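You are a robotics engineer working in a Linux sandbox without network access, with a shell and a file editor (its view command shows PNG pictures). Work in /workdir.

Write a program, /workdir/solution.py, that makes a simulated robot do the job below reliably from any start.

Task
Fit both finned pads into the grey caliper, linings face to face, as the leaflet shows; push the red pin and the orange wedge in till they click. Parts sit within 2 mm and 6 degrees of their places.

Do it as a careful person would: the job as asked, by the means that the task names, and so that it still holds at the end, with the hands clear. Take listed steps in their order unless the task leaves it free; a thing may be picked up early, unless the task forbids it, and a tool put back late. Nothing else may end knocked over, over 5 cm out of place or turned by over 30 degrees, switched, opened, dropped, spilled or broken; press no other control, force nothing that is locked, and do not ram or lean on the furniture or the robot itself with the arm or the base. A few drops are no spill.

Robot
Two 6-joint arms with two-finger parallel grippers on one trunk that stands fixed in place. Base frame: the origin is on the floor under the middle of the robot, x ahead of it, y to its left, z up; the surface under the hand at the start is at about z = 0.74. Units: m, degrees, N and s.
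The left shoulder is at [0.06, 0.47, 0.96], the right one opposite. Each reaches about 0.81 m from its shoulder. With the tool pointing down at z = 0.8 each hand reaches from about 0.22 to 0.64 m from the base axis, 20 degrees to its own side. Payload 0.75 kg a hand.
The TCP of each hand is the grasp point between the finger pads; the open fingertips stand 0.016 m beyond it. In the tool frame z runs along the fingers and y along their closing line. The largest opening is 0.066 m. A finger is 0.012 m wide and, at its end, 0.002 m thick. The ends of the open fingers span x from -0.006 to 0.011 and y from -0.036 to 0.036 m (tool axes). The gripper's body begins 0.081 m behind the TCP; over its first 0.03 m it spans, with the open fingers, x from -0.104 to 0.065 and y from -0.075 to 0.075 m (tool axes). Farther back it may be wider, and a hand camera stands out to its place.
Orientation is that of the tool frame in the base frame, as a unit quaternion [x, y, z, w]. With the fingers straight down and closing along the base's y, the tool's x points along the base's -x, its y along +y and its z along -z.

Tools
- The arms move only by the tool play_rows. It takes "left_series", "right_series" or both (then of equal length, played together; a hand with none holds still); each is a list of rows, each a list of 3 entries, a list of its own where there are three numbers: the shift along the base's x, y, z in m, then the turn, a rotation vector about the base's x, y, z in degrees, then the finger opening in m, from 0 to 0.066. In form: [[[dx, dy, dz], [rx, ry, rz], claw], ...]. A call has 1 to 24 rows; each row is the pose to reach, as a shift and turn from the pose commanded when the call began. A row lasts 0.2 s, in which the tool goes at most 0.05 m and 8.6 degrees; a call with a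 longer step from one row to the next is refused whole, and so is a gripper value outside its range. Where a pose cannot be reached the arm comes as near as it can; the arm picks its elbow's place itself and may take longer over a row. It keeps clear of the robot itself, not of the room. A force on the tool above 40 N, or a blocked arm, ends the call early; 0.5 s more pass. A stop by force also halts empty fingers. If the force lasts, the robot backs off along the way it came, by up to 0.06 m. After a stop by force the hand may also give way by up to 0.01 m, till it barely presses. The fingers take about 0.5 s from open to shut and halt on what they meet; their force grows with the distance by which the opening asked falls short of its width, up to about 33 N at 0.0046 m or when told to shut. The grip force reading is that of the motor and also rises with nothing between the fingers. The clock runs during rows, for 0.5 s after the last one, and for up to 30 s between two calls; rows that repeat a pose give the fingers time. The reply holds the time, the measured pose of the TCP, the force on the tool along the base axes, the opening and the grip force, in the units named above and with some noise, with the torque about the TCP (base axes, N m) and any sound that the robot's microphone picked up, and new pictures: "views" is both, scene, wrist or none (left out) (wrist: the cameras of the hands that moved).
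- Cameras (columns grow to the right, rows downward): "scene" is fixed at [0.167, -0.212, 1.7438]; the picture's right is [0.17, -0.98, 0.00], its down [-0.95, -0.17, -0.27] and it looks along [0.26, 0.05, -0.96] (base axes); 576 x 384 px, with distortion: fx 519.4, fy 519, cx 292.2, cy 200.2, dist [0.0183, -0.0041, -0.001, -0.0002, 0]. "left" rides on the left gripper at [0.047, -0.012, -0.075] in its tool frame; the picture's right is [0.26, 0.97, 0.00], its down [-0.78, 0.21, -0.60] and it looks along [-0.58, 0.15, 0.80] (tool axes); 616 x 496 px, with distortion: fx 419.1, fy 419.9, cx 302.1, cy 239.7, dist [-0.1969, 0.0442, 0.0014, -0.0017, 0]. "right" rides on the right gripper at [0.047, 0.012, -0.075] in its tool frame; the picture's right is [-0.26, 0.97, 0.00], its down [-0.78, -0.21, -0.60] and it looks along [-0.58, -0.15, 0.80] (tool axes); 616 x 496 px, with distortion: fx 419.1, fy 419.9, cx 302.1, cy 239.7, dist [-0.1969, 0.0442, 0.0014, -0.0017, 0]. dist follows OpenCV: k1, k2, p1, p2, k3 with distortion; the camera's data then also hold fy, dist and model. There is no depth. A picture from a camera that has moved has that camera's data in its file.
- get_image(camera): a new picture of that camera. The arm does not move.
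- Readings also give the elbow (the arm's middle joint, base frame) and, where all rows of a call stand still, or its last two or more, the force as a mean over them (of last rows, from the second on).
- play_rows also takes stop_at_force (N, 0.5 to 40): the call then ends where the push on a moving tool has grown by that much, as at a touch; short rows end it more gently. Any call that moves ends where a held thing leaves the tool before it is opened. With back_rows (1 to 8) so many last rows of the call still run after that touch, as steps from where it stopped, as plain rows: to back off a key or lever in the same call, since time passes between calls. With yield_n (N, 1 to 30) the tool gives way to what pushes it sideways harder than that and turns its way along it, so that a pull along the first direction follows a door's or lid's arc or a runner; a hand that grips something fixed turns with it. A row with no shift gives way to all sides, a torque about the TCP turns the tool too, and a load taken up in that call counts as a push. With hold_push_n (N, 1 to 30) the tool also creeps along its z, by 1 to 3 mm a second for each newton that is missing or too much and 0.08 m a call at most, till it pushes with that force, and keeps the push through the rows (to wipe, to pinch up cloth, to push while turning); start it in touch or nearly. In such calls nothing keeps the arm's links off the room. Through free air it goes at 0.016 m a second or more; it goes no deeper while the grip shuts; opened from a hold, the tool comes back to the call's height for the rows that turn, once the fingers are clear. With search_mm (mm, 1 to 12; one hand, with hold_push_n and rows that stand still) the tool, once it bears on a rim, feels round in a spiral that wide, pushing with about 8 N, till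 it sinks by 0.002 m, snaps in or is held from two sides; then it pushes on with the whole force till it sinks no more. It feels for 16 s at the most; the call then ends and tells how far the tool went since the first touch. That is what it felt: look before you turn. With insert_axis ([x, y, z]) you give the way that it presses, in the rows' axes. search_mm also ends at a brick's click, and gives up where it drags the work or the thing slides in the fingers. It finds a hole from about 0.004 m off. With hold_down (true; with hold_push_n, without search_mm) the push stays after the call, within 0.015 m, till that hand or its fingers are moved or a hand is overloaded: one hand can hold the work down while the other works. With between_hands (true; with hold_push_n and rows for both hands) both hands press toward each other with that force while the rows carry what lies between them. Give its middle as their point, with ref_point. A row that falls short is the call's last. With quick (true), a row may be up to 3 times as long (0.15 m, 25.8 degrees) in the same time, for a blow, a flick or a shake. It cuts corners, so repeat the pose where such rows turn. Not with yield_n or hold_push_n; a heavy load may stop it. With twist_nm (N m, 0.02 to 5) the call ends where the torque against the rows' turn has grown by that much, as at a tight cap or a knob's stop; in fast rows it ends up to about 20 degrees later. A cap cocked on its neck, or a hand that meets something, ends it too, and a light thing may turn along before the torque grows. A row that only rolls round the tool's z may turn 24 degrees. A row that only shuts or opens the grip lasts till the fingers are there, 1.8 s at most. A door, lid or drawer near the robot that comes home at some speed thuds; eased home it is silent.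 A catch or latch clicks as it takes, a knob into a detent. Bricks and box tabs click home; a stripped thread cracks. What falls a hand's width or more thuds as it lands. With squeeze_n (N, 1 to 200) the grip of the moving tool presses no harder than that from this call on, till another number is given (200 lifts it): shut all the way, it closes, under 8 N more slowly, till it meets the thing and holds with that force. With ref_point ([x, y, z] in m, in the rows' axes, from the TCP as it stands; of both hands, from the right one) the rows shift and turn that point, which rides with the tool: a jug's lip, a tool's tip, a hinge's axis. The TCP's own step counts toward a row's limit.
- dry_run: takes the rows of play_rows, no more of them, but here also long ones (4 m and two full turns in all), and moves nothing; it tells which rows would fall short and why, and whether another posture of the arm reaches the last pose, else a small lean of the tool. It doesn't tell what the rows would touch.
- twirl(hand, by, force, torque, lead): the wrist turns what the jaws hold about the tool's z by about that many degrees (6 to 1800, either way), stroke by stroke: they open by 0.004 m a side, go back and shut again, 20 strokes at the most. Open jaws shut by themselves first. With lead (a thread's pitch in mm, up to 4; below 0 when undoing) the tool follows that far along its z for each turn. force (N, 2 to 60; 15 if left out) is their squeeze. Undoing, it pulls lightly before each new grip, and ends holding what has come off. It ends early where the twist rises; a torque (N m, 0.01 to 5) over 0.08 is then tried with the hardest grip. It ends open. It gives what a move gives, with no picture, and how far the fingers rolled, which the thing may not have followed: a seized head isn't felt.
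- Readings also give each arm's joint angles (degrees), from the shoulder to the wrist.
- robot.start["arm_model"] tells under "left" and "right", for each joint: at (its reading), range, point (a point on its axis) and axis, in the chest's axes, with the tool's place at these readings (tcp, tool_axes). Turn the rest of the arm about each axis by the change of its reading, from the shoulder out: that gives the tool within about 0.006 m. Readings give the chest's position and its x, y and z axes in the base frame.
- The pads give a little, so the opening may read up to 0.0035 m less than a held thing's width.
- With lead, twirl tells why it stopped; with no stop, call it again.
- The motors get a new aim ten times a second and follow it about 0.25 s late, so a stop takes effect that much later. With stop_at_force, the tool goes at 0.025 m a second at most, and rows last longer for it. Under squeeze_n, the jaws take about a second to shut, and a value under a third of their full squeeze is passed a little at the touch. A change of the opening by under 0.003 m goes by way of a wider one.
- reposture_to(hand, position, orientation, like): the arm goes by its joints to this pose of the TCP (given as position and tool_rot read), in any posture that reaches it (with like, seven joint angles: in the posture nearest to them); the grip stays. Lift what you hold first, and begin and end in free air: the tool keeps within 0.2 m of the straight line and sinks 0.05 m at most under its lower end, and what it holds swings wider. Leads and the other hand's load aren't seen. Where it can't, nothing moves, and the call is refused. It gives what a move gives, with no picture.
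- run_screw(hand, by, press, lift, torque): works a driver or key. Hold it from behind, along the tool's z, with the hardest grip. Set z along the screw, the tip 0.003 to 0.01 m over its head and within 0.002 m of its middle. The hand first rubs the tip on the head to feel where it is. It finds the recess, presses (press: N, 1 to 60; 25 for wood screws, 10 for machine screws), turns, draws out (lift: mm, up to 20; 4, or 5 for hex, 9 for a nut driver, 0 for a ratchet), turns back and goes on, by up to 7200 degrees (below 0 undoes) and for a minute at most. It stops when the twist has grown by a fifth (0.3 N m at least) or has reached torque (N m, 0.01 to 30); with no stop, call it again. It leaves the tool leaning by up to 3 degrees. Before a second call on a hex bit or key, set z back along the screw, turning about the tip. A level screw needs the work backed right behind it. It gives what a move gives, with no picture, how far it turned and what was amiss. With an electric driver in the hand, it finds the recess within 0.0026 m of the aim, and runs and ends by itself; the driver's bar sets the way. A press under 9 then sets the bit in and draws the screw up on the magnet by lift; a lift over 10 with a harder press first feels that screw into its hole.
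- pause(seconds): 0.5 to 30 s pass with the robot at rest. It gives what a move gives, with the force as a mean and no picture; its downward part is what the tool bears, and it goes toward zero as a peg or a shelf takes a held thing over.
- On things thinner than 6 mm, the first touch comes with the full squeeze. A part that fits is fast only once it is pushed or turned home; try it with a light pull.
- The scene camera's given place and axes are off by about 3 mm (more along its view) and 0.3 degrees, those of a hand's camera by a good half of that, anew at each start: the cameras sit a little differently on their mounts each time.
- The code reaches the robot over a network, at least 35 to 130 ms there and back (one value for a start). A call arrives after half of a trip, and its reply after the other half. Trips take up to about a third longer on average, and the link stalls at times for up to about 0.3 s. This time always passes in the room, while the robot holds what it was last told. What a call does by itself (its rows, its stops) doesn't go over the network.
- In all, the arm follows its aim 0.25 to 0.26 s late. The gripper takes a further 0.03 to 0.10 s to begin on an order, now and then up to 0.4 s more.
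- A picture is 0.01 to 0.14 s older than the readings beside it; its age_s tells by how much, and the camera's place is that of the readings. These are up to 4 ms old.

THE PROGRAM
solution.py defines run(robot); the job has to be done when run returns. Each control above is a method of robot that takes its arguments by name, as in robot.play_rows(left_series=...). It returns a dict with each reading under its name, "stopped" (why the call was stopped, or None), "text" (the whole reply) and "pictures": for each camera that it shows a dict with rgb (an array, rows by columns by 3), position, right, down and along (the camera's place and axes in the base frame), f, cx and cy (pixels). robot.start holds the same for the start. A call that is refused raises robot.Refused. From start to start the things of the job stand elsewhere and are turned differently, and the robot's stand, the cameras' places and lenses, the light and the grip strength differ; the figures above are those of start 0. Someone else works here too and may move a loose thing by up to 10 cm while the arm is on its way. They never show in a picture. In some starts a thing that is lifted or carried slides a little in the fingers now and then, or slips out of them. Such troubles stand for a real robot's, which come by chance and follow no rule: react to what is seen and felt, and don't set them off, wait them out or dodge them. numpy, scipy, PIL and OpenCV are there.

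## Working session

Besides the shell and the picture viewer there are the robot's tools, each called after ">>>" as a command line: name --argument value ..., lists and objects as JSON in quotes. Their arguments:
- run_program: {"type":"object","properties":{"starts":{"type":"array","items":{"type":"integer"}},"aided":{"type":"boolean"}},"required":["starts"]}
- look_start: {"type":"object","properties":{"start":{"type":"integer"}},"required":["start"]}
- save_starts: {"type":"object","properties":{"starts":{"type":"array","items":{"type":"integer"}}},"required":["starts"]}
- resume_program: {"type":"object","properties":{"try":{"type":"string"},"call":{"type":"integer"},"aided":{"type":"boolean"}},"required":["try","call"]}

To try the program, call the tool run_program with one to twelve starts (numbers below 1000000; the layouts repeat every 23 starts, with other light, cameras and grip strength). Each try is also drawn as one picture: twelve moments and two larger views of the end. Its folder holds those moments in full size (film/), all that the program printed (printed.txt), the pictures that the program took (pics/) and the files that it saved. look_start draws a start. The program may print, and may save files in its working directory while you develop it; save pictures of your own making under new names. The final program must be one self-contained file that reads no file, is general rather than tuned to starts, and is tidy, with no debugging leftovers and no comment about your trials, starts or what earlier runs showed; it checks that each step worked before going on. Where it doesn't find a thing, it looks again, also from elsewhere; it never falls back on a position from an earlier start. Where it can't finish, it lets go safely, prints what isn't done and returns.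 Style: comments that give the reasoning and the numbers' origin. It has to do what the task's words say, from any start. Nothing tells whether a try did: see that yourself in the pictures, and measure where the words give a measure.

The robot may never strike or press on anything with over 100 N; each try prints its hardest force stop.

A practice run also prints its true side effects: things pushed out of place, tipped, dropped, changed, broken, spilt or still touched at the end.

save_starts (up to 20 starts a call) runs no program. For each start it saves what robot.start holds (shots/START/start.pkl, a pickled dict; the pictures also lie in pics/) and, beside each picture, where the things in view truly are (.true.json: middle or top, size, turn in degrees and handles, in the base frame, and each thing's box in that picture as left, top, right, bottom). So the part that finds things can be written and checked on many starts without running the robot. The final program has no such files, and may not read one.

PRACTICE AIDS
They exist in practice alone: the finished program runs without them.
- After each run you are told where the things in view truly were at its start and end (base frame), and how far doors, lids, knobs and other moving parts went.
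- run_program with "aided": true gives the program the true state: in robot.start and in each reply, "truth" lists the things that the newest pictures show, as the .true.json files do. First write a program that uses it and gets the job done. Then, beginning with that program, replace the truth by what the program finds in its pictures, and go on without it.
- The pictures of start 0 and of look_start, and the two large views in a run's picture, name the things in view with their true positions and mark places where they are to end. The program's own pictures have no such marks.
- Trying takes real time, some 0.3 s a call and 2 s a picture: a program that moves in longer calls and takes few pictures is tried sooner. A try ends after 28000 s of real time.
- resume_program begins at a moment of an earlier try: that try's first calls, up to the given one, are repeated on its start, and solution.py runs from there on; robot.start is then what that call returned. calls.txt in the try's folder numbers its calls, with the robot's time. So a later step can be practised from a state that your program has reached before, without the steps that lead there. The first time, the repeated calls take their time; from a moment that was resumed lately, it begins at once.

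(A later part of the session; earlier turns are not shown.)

View /workdir/v/a.png

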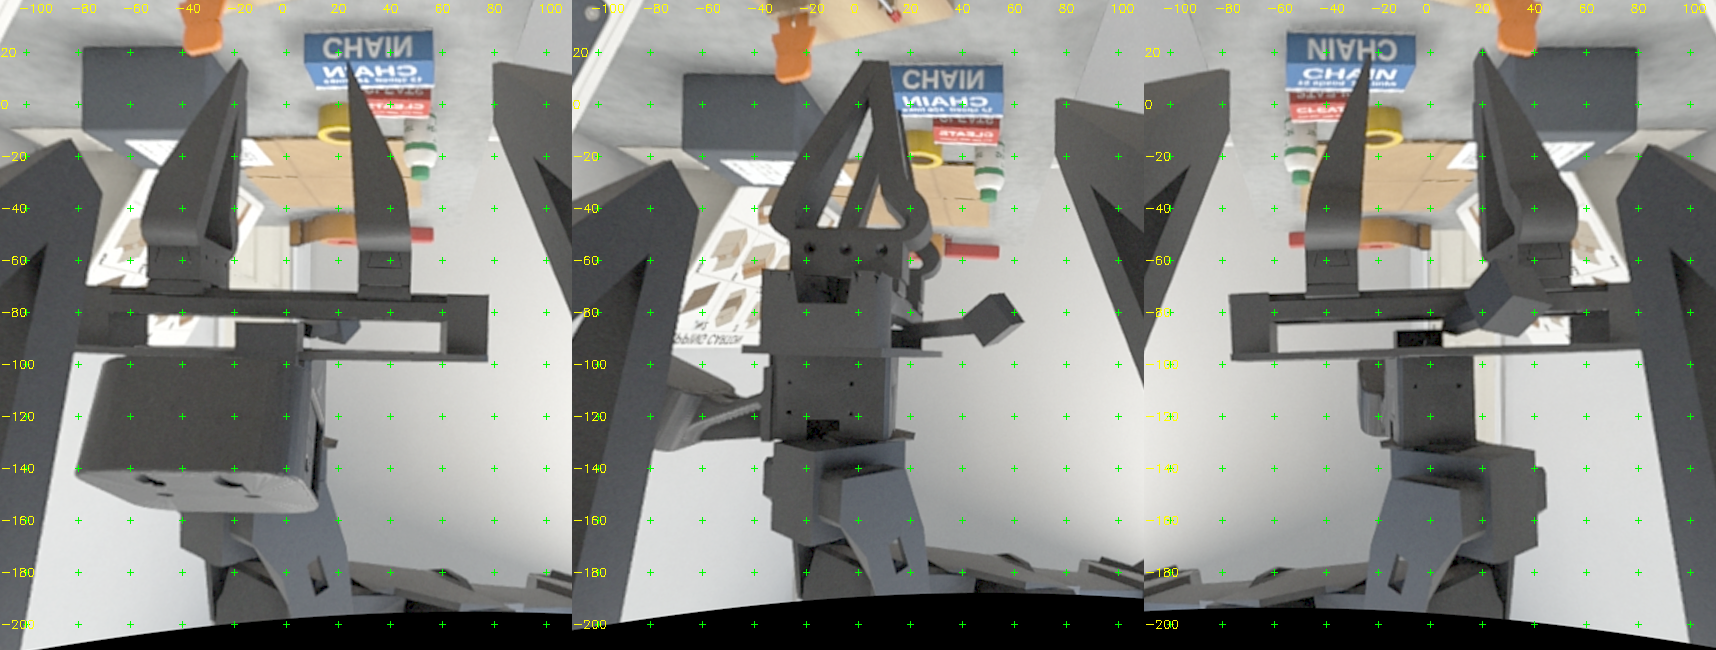

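```bash
cd /workdir && ls && cat src/10_geometry.py
```

```text
an4.py
crop.py
dev
mont.py
pics
plot.py
runs
shots
solution.py
src
start0
summ.py
v
import itertools

import cv2
import numpy as np
from scipy.optimize import least_squares
from scipy.spatial import ConvexHull
from scipy.spatial.transform import Rotation

# ---------------------------------------------------------------- geometry
# Millimetres and degrees throughout; a pose is a 4 x 4 matrix.

BENCH = 740.0
X, Y, Z = np.eye(3)


def norm(v):
    return float(np.linalg.norm(v))


def unit(v):
    v = np.asarray(v, float)
    return v / np.maximum(np.linalg.norm(v, axis=-1, keepdims=True), 1e-12)


def rx(a):
    c, s = np.cos(np.radians(a)), np.sin(np.radians(a))
    return np.array([[1, 0, 0], [0, c, -s], [0, s, c]])


def ry(a):
    c, s = np.cos(np.radians(a)), np.sin(np.radians(a))
    return np.array([[c, 0, s], [0, 1, 0], [-s, 0, c]])


def rz(a):
    c, s = np.cos(np.radians(a)), np.sin(np.radians(a))
    return np.array([[c, -s, 0], [s, c, 0], [0, 0, 1]])


def turn(vector):
    return cv2.Rodrigues(np.radians(np.asarray(vector, float)))[0]


def rotvec(R):
    return Rotation.from_matrix(R[:3, :3]).as_rotvec(degrees=True)


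def angle(a, b):
    return float(np.degrees(np.arccos(np.clip(unit(a) @ unit(b), -1, 1))))


def heading(v):
    return float(np.degrees(np.arctan2(v[1], v[0])))


def pose(R=None, p=None):
    T = np.eye(4)
    if R is not None:
        T[:3, :3] = R
    if p is not None:
        T[:3, 3] = p
    return T


def shift(p):
    return pose(None, p)


def inv(T):
    return pose(T[:3, :3].T, -T[:3, :3].T @ T[:3, 3])


def place(T, points):
    return np.asarray(points, float) @ T[:3, :3].T + T[:3, 3]


def nudged(T, step):
    """T shifted by step[:3] and turned about its own origin by step[3:] (outer axes)."""
    return pose(turn(step[3:]) @ T[:3, :3], T[:3, 3] + step[:3])


def gap(A, B):
    """The step that nudges B to A."""
    return np.r_[A[:3, 3] - B[:3, 3], rotvec(A[:3, :3] @ B[:3, :3].T)]


def box(xs, ys, zs):
    return np.array(list(itertools.product(xs, ys, zs)), float)


def prism(axis, outline, ends):
    """An outline in the two other axes (in x, y, z order), drawn out along an axis."""
    return np.vstack([np.insert(np.asarray(outline, float), axis, e, axis=1) for e in ends])


def circle(a, b, radius, corners=16):
    t = (np.arange(corners) + 0.5) * 2 * np.pi / corners
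    return np.c_[a + radius * np.cos(t), b + radius * np.sin(t)]


def rounded(half_a, half_b, radius):
    t = np.radians([0, 22.5, 45, 67.5, 90])
    arc = np.c_[half_a - radius + radius * np.cos(t), half_b - radius + radius * np.sin(t)]
    return np.vstack([arc * s for s in ([1, 1], [1, -1], [-1, 1], [-1, -1])])


def mirrored(points, axis=0):
    points = np.asarray(points, float)
    twin = points.copy()
    twin[:, axis] *= -1
    return np.vstack([points, twin])


# How a solid stands out from whatever lies behind it.
PLAIN, DARK, BRIGHT, WARM = range(4)


class Shape:
    """A rigid thing as convex solids, each given as (corner points, tone)."""

    def __init__(self, solids, spacing=None):
        self.corners = np.vstack([points for points, _ in solids])
        hulls = [ConvexHull(points) for points, _ in solids]
        faces = [h.equations[np.unique(h.equations.round(3), axis=0, return_index=True)[1]]
                 for h in hulls]
        self.faces = np.vstack(faces).astype(np.float32)
        self.first_face = np.cumsum([0] + [len(f) for f in faces[:-1]])
        self.low, self.high = self.corners.min(0), self.corners.max(0)
        if spacing:
            self._mark_edges(hulls, [tone for _, tone in solids], spacing)

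    def _mark_edges(self, hulls, tones, spacing):
        marks, offset, run = [], 0, 0.0
        for number, (hull, tone) in enumerate(zip(hulls, tones)):
            for f, (triangle, others) in enumerate(zip(hull.simplices, hull.neighbors)):
                for k, g in enumerate(others):
                    n1, n2 = hull.equations[f, :3], hull.equations[g, :3]
                    if g < f or n1 @ n2 > 0.999:
                        continue
                    a, b = np.delete(triangle, k) + offset
                    run += norm(self.corners[a] - self.corners[b]) / spacing
                    count, run = int(run), run % 1
                    marks += [(a, b, (i + 0.5) / count, number, tone, *n1, *n2) for i in range(count)]
            offset += len(hull.points)
        marks = np.array(marks)
        a, b = self.corners[marks[:, 0].astype(int)], self.corners[marks[:, 1].astype(int)]
        points, n1, n2 = a + (b - a) * marks[:, 2:3], marks[:, 5:8], marks[:, 8:11]
        # An edge shows nothing where it is buried, or where one of its faces runs on flush.
        keep = self.distance(points + 0.05 * unit(n1 + n2)) > 0
        for n, other in ((n1, n2), (n2, n1)):
            beyond = points + 0.3 * unit(other - n * np.sum(n * other, 1, keepdims=True))
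            keep &= (self.distance(beyond - 0.03 * n) > 0) | (self.distance(beyond + 0.03 * n) < 0)
        self.marks = marks[keep]
        self.points, self.along = points[keep], unit(b - a)[keep]
        self.n1, self.n2, self.tone = n1[keep], n2[keep], marks[keep, 4].astype(int)
        self.sharp = np.sum(self.n1 * self.n2, 1) < np.cos(np.radians(35))

    def _heights(self, points):
        return np.asarray(points, np.float32) @ self.faces[:, :3].T + self.faces[:, 3]

    def distance(self, points):
        """How far points lie outside at least; below zero inside."""
        return np.maximum.reduceat(self._heights(points), self.first_face, axis=1).min(1)

    def hides(self, points, eye, margin=-0.04):
        """Which points the shape, grown by the margin, hides from the eye."""
        if not len(points):
            return np.zeros(0, bool)
        start, end = self._heights(points) - margin, self._heights(eye) - margin
        fall = start - end
        fall[fall == 0] = 1e-9
        cut = start / fall
        enter = np.maximum.reduceat(np.where(fall > 0, cut, 0), self.first_face, axis=1)
        leave = np.minimum.reduceat(np.where(fall < 0, cut, 1), self.first_face, axis=1)
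        return (np.maximum(enter, 0) < np.minimum(leave, 1)).any(1)

    def edges_seen(self, eye):
        """The marks that the eye sees, and which of them lie on a solid's outline."""
        sight = eye - self.points
        front1, front2 = np.sum(self.n1 * sight, 1) > 0, np.sum(self.n2 * sight, 1) > 0
        index = np.flatnonzero((front1 != front2) | (front1 & front2 & self.sharp))
        index = index[~self.hides(self.points[index], eye)]
        return index, (front1 != front2)[index]
```

```bash
cd /workdir && cat src/30_view.py && cat dev/kin0.py && cat dev/e5.py
```

```text
# ---------------------------------------------------------------- seeing


class View:
    """One picture with its lens, its pose in the room and what blocks its sight."""

    def __init__(self, picture, at=None):
        self.rgb = np.asarray(picture["rgb"], np.float32)
        self.K = np.array([[picture["f"], 0, picture["cx"]],
                           [0, picture.get("fy", picture["f"]), picture["cy"]], [0, 0, 1]])
        self.dist = np.array(picture.get("dist", np.zeros(5)), float)
        u, _, vt = np.linalg.svd(np.array([picture[k] for k in ("right", "down", "along")]).T)
        self.reported = pose(u @ vt, 1000 * np.asarray(picture["position"]))
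        self.at = self.reported if at is None else at
        self.free = np.zeros(self.rgb.shape[:2], np.uint8)
        self.free[3:-3, 3:-3] = 1
        # Grain from the median step between neighbours: most of a picture is smooth.
        steps = np.abs(np.diff(self.rgb.mean(2)[::3], axis=1))
        self.grain = 0.6 + float(np.mean(steps[steps <= np.percentile(steps, 80)]))
        self.smooth = cv2.GaussianBlur(self.rgb, (0, 0), 0.6)

    def pixels(self, points):
        """Pixels of points given in the camera's axes."""
        depth = np.maximum(points[:, 2], 1.0)
        x, y = np.clip(points[:, 0] / depth, -1.6, 1.6), np.clip(points[:, 1] / depth, -1.6, 1.6)
        k1, k2, p1, p2, k3 = self.dist
        r = x * x + y * y
        bend = 1 + r * (k1 + r * (k2 + r * k3))
        bent = np.c_[x * bend + 2 * p1 * x * y + p2 * (r + 2 * x * x),
                     y * bend + p1 * (r + 2 * y * y) + 2 * p2 * x * y]
        return bent * np.diag(self.K)[:2] + self.K[:2, 2]

    def project(self, points):
        return self.pixels(place(inv(self.at), np.atleast_2d(points)))

    def rays(self, pixels):
        flat = cv2.undistortPointsIter(np.asarray(pixels, float).reshape(-1, 1, 2), self.K, self.dist,
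                                       None, None, (cv2.TERM_CRITERIA_COUNT, 20, 0))[:, 0]
        return np.c_[flat, np.ones(len(flat))] @ self.at[:3, :3].T

    def on_level(self, pixels, z):
        rays = self.rays(pixels)
        return self.at[:3, 3] + rays * ((z - self.at[2, 3]) / np.minimum(rays[:, 2:], -1e-3))

    def is_free(self, pixels):
        u, v = np.round(pixels).astype(int).T
        return self.free[np.clip(v, 0, len(self.free) - 1), np.clip(u, 0, self.free.shape[1] - 1)] > 0

    def colours(self, pixels):
        pixels = np.asarray(pixels, np.float32)
        grid = pixels.reshape(len(pixels), -1, 2)
        found = cv2.remap(self.smooth, grid[..., 0], grid[..., 1], cv2.INTER_CUBIC,
                          borderMode=cv2.BORDER_REPLICATE)
        return np.maximum(found, 0).reshape(*pixels.shape[:-1], 3)


def warmth(rgb):
    return (rgb[..., 0] - 0.6 * rgb[..., 1] - 0.4 * rgb[..., 2]) / (rgb[..., 0] + 25)


class Outline:
    """Where a view should show the edges of a shape at pose T."""

    def __init__(self, view, shape, T, others=()):
        self.view = view
        eye = view.at[:3, 3]
        index, rim = shape.edges_seen(place(inv(T), eye))
        points = place(T, shape.points[index])
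        pixels = view.project(points)
        run = view.project(place(T, shape.points[index] + 0.1 * shape.along[index])) - pixels
        scale = view.K[0, 0] / np.maximum(np.linalg.norm(points - eye, axis=1), 1)
        keep = view.is_free(pixels) & (np.linalg.norm(run, axis=1) > 0.025 * scale)
        for other, at, margin in others:
            keep &= ~other.hides(place(inv(at), points), place(inv(at), eye), margin)
        self.index, self.points, self.pixels = index[keep], points[keep], pixels[keep]
        self.run = unit(run[keep])
        outward = (shape.n1 + shape.n2)[self.index] @ T[:3, :3].T
        across = self.run[:, ::-1] * [1, -1]
        side = np.sum((view.project(self.points + 0.05 * outward) - self.pixels) * across, 1)
        self.across = across * np.where(side < 0, -1, 1)[:, None]
        self.tone = np.where(rim[keep], shape.tone[self.index], PLAIN)
        # Foreshortened edges crowd their marks, which then count for less.
        self.weight = np.minimum(np.linalg.norm(run[keep], axis=1) * 10 / scale[keep], 1)
        self.origin = T[:3, 3]

    def slopes(self):
        """Pixels that each mark moves across its edge for each entry of a nudge."""
        push = np.stack([np.sum((self.view.project(self.points + 0.1 * axis) - self.pixels)
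                                * self.across, 1) * 10 for axis in (X, Y, Z)], 1)
        return np.c_[push, np.radians(np.cross(self.points - self.origin, push))]

    def edges_near(self, reach, count=4):
        """Offsets across the outline (pixels) and clarity (0..1) of the picture's edges."""
        steps = np.arange(-reach - 2, reach + 2.1, 0.5)
        grid = (self.pixels[:, None, None] + self.across[:, None, None] * steps[:, None, None]
                + self.run[:, None, None] * np.array([-1.5, 0, 1.5])[:, None])
        strip = self.view.colours(grid)
        line = strip.mean(2)
        inner, outer = line[:, :-3], line[:, 3:]
        step = np.sqrt(np.mean((outer - inner) ** 2, 2))
        slant = np.sqrt(np.mean((strip[:, :, 2] - strip[:, :, 0]) ** 2, 2))
        slant = (slant[:, 1:-2] + slant[:, 2:-1]) / 2
        clear = np.maximum(step - 0.6 * slant - 0.5 * self.view.grain, 0)
        clear = clear / (clear + 1.5 * self.view.grain + 0.025 * (inner + outer).mean(2))
        lighter, warmer, tone = inner.sum(2) > outer.sum(2), warmth(inner) > warmth(outer), self.tone[:, None]
        clear[((tone == DARK) & lighter) | ((tone == BRIGHT) & ~lighter) | ((tone == WARM) & ~warmer)] *= 0.2
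        before, peak, after = step[:, :-2], step[:, 1:-1], step[:, 2:]
        clear = clear[:, 1:-1] * ((peak > before) & (peak >= after))
        top = np.clip(0.5 * (after - before) / np.maximum(2 * peak - before - after, 1e-6), -0.5, 0.5)
        offsets = steps[2:-3] + 0.25 + 0.5 * top
        best = np.argsort(-clear, axis=1)[:, :count]
        return np.take_along_axis(offsets, best, 1), np.take_along_axis(clear, best, 1)

    def support(self, slack=0.8):
        """How well each mark lies on an edge of the picture, 0..1."""
        if not len(self.index):
            return np.zeros(0)
        offsets, clear = self.edges_near(2)
        return (clear * np.exp(-0.5 * (offsets / slack) ** 2)).max(1)


def firmness(T, shifts, turns):
    """Inverse covariance of a pose known to so many mm and degrees along its own axes."""
    R, A = T[:3, :3], np.zeros((6, 6))
    A[:3, :3] = R @ np.diag(1 / (np.ones(3) * shifts) ** 2) @ R.T
    A[3:, 3:] = R @ np.diag(1 / (np.ones(3) * turns) ** 2) @ R.T
    return A


class Fit:
    """A shape's pose, drawn from a guess onto the edges in one or more views.

    Each mark is shared among the edges near it, and the tolerance shrinks from the reach
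    (pixels) to half a pixel, so that clutter lets go as the true edges take hold."""

    def __init__(self, views, shape, guess, prior, reach=6, others=(), start=None):
        T = guess if start is None else start
        self.firm, self.score, self.count = prior, 0.0, 0
        for span in [r for r in (16, 10, 6) if r <= reach] + [3, 2]:
            outlines = [o for o in (Outline(v, shape, T, others) for v in views) if len(o.index)]
            if not outlines:
                break
            J = np.vstack([o.slopes() for o in outlines])
            weight = np.concatenate([o.weight for o in outlines])
            offsets, clear = map(np.vstack, zip(*[o.edges_near(span) for o in outlines]))
            step, drift = np.zeros(6), gap(T, guess)
            for slack in np.geomspace(span / 2, max(span / 5, 0.5), 8):
                miss = offsets - (J @ step)[:, None]
                share = clear ** 2 * np.exp(-0.5 * (miss / slack) ** 2)
                share *= weight[:, None] / (share.sum(1, keepdims=True) + 0.15)
                # Neighbouring marks err alike: about four of them make one measurement.
                trust = 0.25 / slack ** 2
                self.firm = prior + trust * (J.T * share.sum(1)) @ J
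                step = np.linalg.solve(self.firm, trust * J.T @ (share * offsets).sum(1) - prior @ drift)
            T = nudged(T, step)
        self.at = T
        outlines = [Outline(v, shape, T, others) for v in views]
        self.count = float(sum(o.weight.sum() for o in outlines))
        self.score = float(sum(o.support() @ o.weight for o in outlines)) / max(self.count, 20)


import numpy as np, pickle, time, cv2
from scipy.spatial.transform import Rotation as Rot
def unit(v):
    v=np.asarray(v,float); return v/np.linalg.norm(v)
def rx(a):
    c,s=np.cos(np.radians(a)),np.sin(np.radians(a)); return np.array([[1,0,0],[0,c,-s],[0,s,c]])
def ry(a):
    c,s=np.cos(np.radians(a)),np.sin(np.radians(a)); return np.array([[c,0,s],[0,1,0],[-s,0,c]])
def rz(a):
    c,s=np.cos(np.radians(a)),np.sin(np.radians(a)); return np.array([[c,-s,0],[s,c,0],[0,0,1]])
def pose(R=None,p=None):
    T=np.eye(4)
    if R is not None: T[:3,:3]=R
    if p is not None: T[:3,3]=p
    return T
def inv(T): return pose(T[:3,:3].T,-T[:3,:3].T@T[:3,3])
def rotvec(R): return Rot.from_matrix(R[:3,:3]).as_rotvec(degrees=True)
def turn(v): return Rot.from_rotvec(v,degrees=True).as_matrix()
SH={'left':np.array([60.,470,960]),'right':np.array([60.,-470,960])}
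UP=np.hypot(60,300); UA=np.degrees(np.arctan2(60,300))
LO=np.array([-175,-104,2,-175,-105,-175.]); HI=np.array([175,70,178,175,126,175.])
def fk(n,q):
    R=rz(q[0])@ry(q[1]); p=SH[n]+R@[60,0,300]
    R=R@ry(q[2]); p=p+R[:,2]*300
    R=R@rz(q[3])@ry(q[4])@rz(q[5]); return pose(R,p+R[:,2]*199.7)
def ik(n,T,flip=False):
    w=T[:3,3]-199.7*T[:3,2]-SH[n]; r=np.hypot(w[0],w[1]); d2=w@w
    c=(d2-UP**2-300**2)/(2*UP*300)
    if abs(c)>1: return None
    e=np.arccos(c); q1=np.degrees(np.arctan2(w[1],w[0]))
    a=np.degrees(np.arctan2(r,w[2])-np.arctan2(300*np.sin(e),UP+300*c))
    q2=a-UA; q3=np.degrees(e)+UA
    M=(rz(q1)@ry(q2+q3)).T@T[:3,:3]; s=-1 if flip else 1
    return np.array([q1,q2,q3,*np.degrees([np.arctan2(s*M[1,2],s*M[0,2]),s*np.arccos(np.clip(M[2,2],-1,1)),np.arctan2(s*M[2,1],-s*M[2,0])])])
def readq(d,n):
    q=np.array(d[n+'_joint angles'])[[0,1,3,4,5,6]]
    return q*([-1,1,1,-1,1,-1] if n=='left' else 1)
def readT(d,n): return pose(Rot.from_quat(d[n+'_tool_rot']).as_matrix(),1000*np.array(d[n+'_position']))
def camT(pic):
    u,_,vt=np.linalg.svd(np.array([pic['right'],pic['down'],pic['along']]).T)
    return pose(u@vt,1000*np.array(pic['position']))
def jac(n,q):
    T=fk(n,q); J=np.zeros((6,6))
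    for i in range(6):
        d=q.copy(); d[i]+=1e-3; U=fk(n,d)
        J[:3,i]=(U[:3,3]-T[:3,3])*1e3; J[3:,i]=rotvec(U[:3,:3]@T[:3,:3].T)*1e3
    return J
def bestq(d,n):
    q=readq(d,n); T=readT(d,n); F=fk(n,q); J=jac(n,q)
    A=np.vstack([J[:3]/0.05,J[3:]/0.04,np.eye(6)/0.03]); b=np.r_[(T[:3,3]-F[:3,3])/0.05,rotvec(T[:3,:3]@F[:3,:3].T)/0.04,np.zeros(6)]
    return q+np.linalg.lstsq(A,b,rcond=None)[0]
LOG=[]
class Arm:
    def __init__(s,robot,name):
        s.r=robot; s.n=name; s.read(robot.start); s.cq=s.q.copy(); s.claw=66
        sg=1 if name=='left' else -1
        s.C=pose(np.array([[.2566*sg,-.7747,-.578],[.9665,.2065*sg,.1524*sg],[.0012*sg,-.5977,.8017]]),[47,-12.3*sg,-75.5])
        u,_,vt=np.linalg.svd(s.C[:3,:3]); s.C[:3,:3]=u@vt
    def read(s,d):
        s.last=d; s.q=bestq(d,s.n); s.T=fk(s.n,s.q)
    def play(s,qs,tag='',**kw):
        T0=fk(s.n,s.cq); rows=[]
        for q in qs:
            T=fk(s.n,q); rows.append([((T[:3,3]-T0[:3,3])/1000).tolist(),rotvec(T[:3,:3]@T0[:3,:3].T).tolist(),s.claw/1000])
        d=s.r.play_rows(**{s.n+'_series':rows},**kw); s.cq=np.array(qs[-1]); s.read(d)
        LOG.append(dict(tag=tag,n=s.n,cq=s.cq.copy(),d=d))
        if d['stopped']: print('STOP',d['text'].split('\n')[-1])
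        return d
    def goq(s,q,claw=None,v=40,w=7.5,hold=0,tag='',**kw):
        if claw is not None: s.claw=claw
        q0=s.cq.copy(); Ts=[fk(s.n,q0+(q-q0)*t) for t in np.linspace(0,1,11)]
        m=max(max(np.linalg.norm(a[:3,3]-b[:3,3])/v,np.linalg.norm(rotvec(a@inv(b)))/w) for a,b in zip(Ts,Ts[1:]))
        n=int(max(1,np.ceil(m*10))); qs=[q0+(q-q0)*k/n for k in range(1,n+1)]+[q]*hold
        while len(qs)>24:
            s.play(qs[:20]); qs=qs[20:]
        return s.play(qs,tag,**kw)
    def go(s,T,**kw):
        q=ik(s.n,T)
        if q is None or (q<LO).any() or (q>HI).any(): print('unreach',T[:3,3],q); return None
        return s.goq(q,**kw)
    def lookat(s,target,direction,dist,down):
        z=unit(direction); x=unit(np.cross(down,z)); y=np.cross(z,x)
        return pose(np.array([x,y,z]).T,np.asarray(target)-z*dist)@inv(s.C)
def tool(p,yaw=0,pitch=0,roll=0): return pose(rz(yaw)@ry(180-pitch)@rz(roll),p)
def save(): pickle.dump(LOG,open('log.pkl','wb'))
def KD(p): return np.array([[p['f'],0,p['cx']],[0,p['fy'],p['cy']],[0,0,1.]]),np.array(p['dist'],float)
def back(p,uv,z):
    K,D=KD(p); r=np.r_[cv2.undistortPoints(np.array([[uv]],float),K,D).ravel(),1]; T=camT(p); r=T[:3,:3]@r
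    return T[:3,3]+r*(z-T[2,3])/r[2]
def snap(a,tag='',views='wrist'):
    d=a.play([a.cq],tag,views=views); return d
def clear(T):
    P=np.array([[x,y,z] for x,y,z in [(0,36,16),(0,-36,16),(0,40,-30),(0,-40,-30),(65,75,-81),(65,-75,-81),(-104,75,-81),(-104,-75,-81),(65,0,-70),(-104,0,-81)]])@T[:3,:3].T+T[:3,3]
    for p in P:
        if p[2]<762: return False
        if abs(p[0]-500)<65 and abs(p[1]+68)<40 and p[2]<850: return False
        if abs(p[0]-471)<40 and abs(p[1]+252)<30 and p[2]<830: return False
        if p[0]>540+(p[2]-740)*0.5: return False
    return True
def view(a,target,az,el,dist,tag,claw=66):
    d=-np.array([np.cos(np.radians(el))*np.cos(np.radians(az)),np.cos(np.radians(el))*np.sin(np.radians(az)),np.sin(np.radians(el))])
    best=None
    for roll in range(0,360,15):
        dn=turn(d*roll)@unit(np.cross(d,[0.1,1,0.02]))
        T=a.lookat(target,d,dist,dn)
        T=T@a.C@pose(rx(-8))@inv(a.C)
        q=ik(a.n,T)
        if q is None or (q<LO+3).any() or (q>HI-3).any() or q[4]<15 or q[2]<25 or not clear(T): continue
        c=np.abs(q-a.cq).sum()+200*T[2,2]
        if best is None or c<best[0]: best=(c,q,T)
    if best is None: print('skip',tag,az,el); return
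    T=fk(a.n,a.cq); 
    if np.abs(best[1]-a.cq).max()>25:
        T[2,3]=max(T[2,3],900); a.go(T); U=best[2].copy(); U[2,3]=max(U[2,3],900)
        if a.go(U) is None: return
    a.goq(best[1]-[0,2.5,0,0,0,0]); a.goq(best[1],hold=2); snap(a,tag)

def run(robot):
    L=Arm(robot,'left'); R=Arm(robot,'right')
    LOG.append(dict(tag='start',d=robot.start))
    L.go(tool([300,300,1000]))
    for a,ys in ((R,(-60,-230)),(L,(110,280))):
        for y in ys:
            a.go(a.lookat([420,y,740],[0,0,-1],360,unit(np.array([420,y,0])-SH[a.n]*[1,1,0]))@pose(rx(0)),hold=2) if 0 else a.go(a.lookat([420,y,740],[.25,0,-1],360,[1,0,0]),hold=2)
            snap(a,'survey')
    L.go(tool([300,300,1000]))
    for az,el,di in [(-100,85,145),(-146,55,150),(-56,55,150),(-146,40,170),(180,45,160)]:
        view(R,[412,-123,745],az,el,di,'padA')
    for az,el,di in [(-100,88,125),(-20,55,130),(160,50,130),(-110,45,130)]:
        view(R,[407,-224,766],az,el,di,'pin')
    for az,el,di in [(-100,85,230),(-150,50,230),(-60,50,230),(100,60,230)]:
        view(R,[439,-239,755],az,el,di,'pinboard')
    R.go(tool([400,-200,950],60,20))
    R.go(tool([470,-100,950],20,30))
    for c in (66,45,25,10,0):
        R.goq(R.cq,claw=c,hold=5); snap(R,'fingers')
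    R.go(tool([350,-90,920],90,70))
    for c in (66,45,25,10,0,66):
        L.goq(L.cq,claw=c,hold=5); snap(L,'fingers')
    R.go(tool([380,-100,900],90,0),claw=40)
    L.go(L.lookat([380,-100,950],[0.2,-1,-.15],230,[0,0,1]))
    for yaw in (90,45,0,-45,-90):
        R.go(tool([380,-100,900],yaw,0),hold=2); snap(L,'other')
    save()
```

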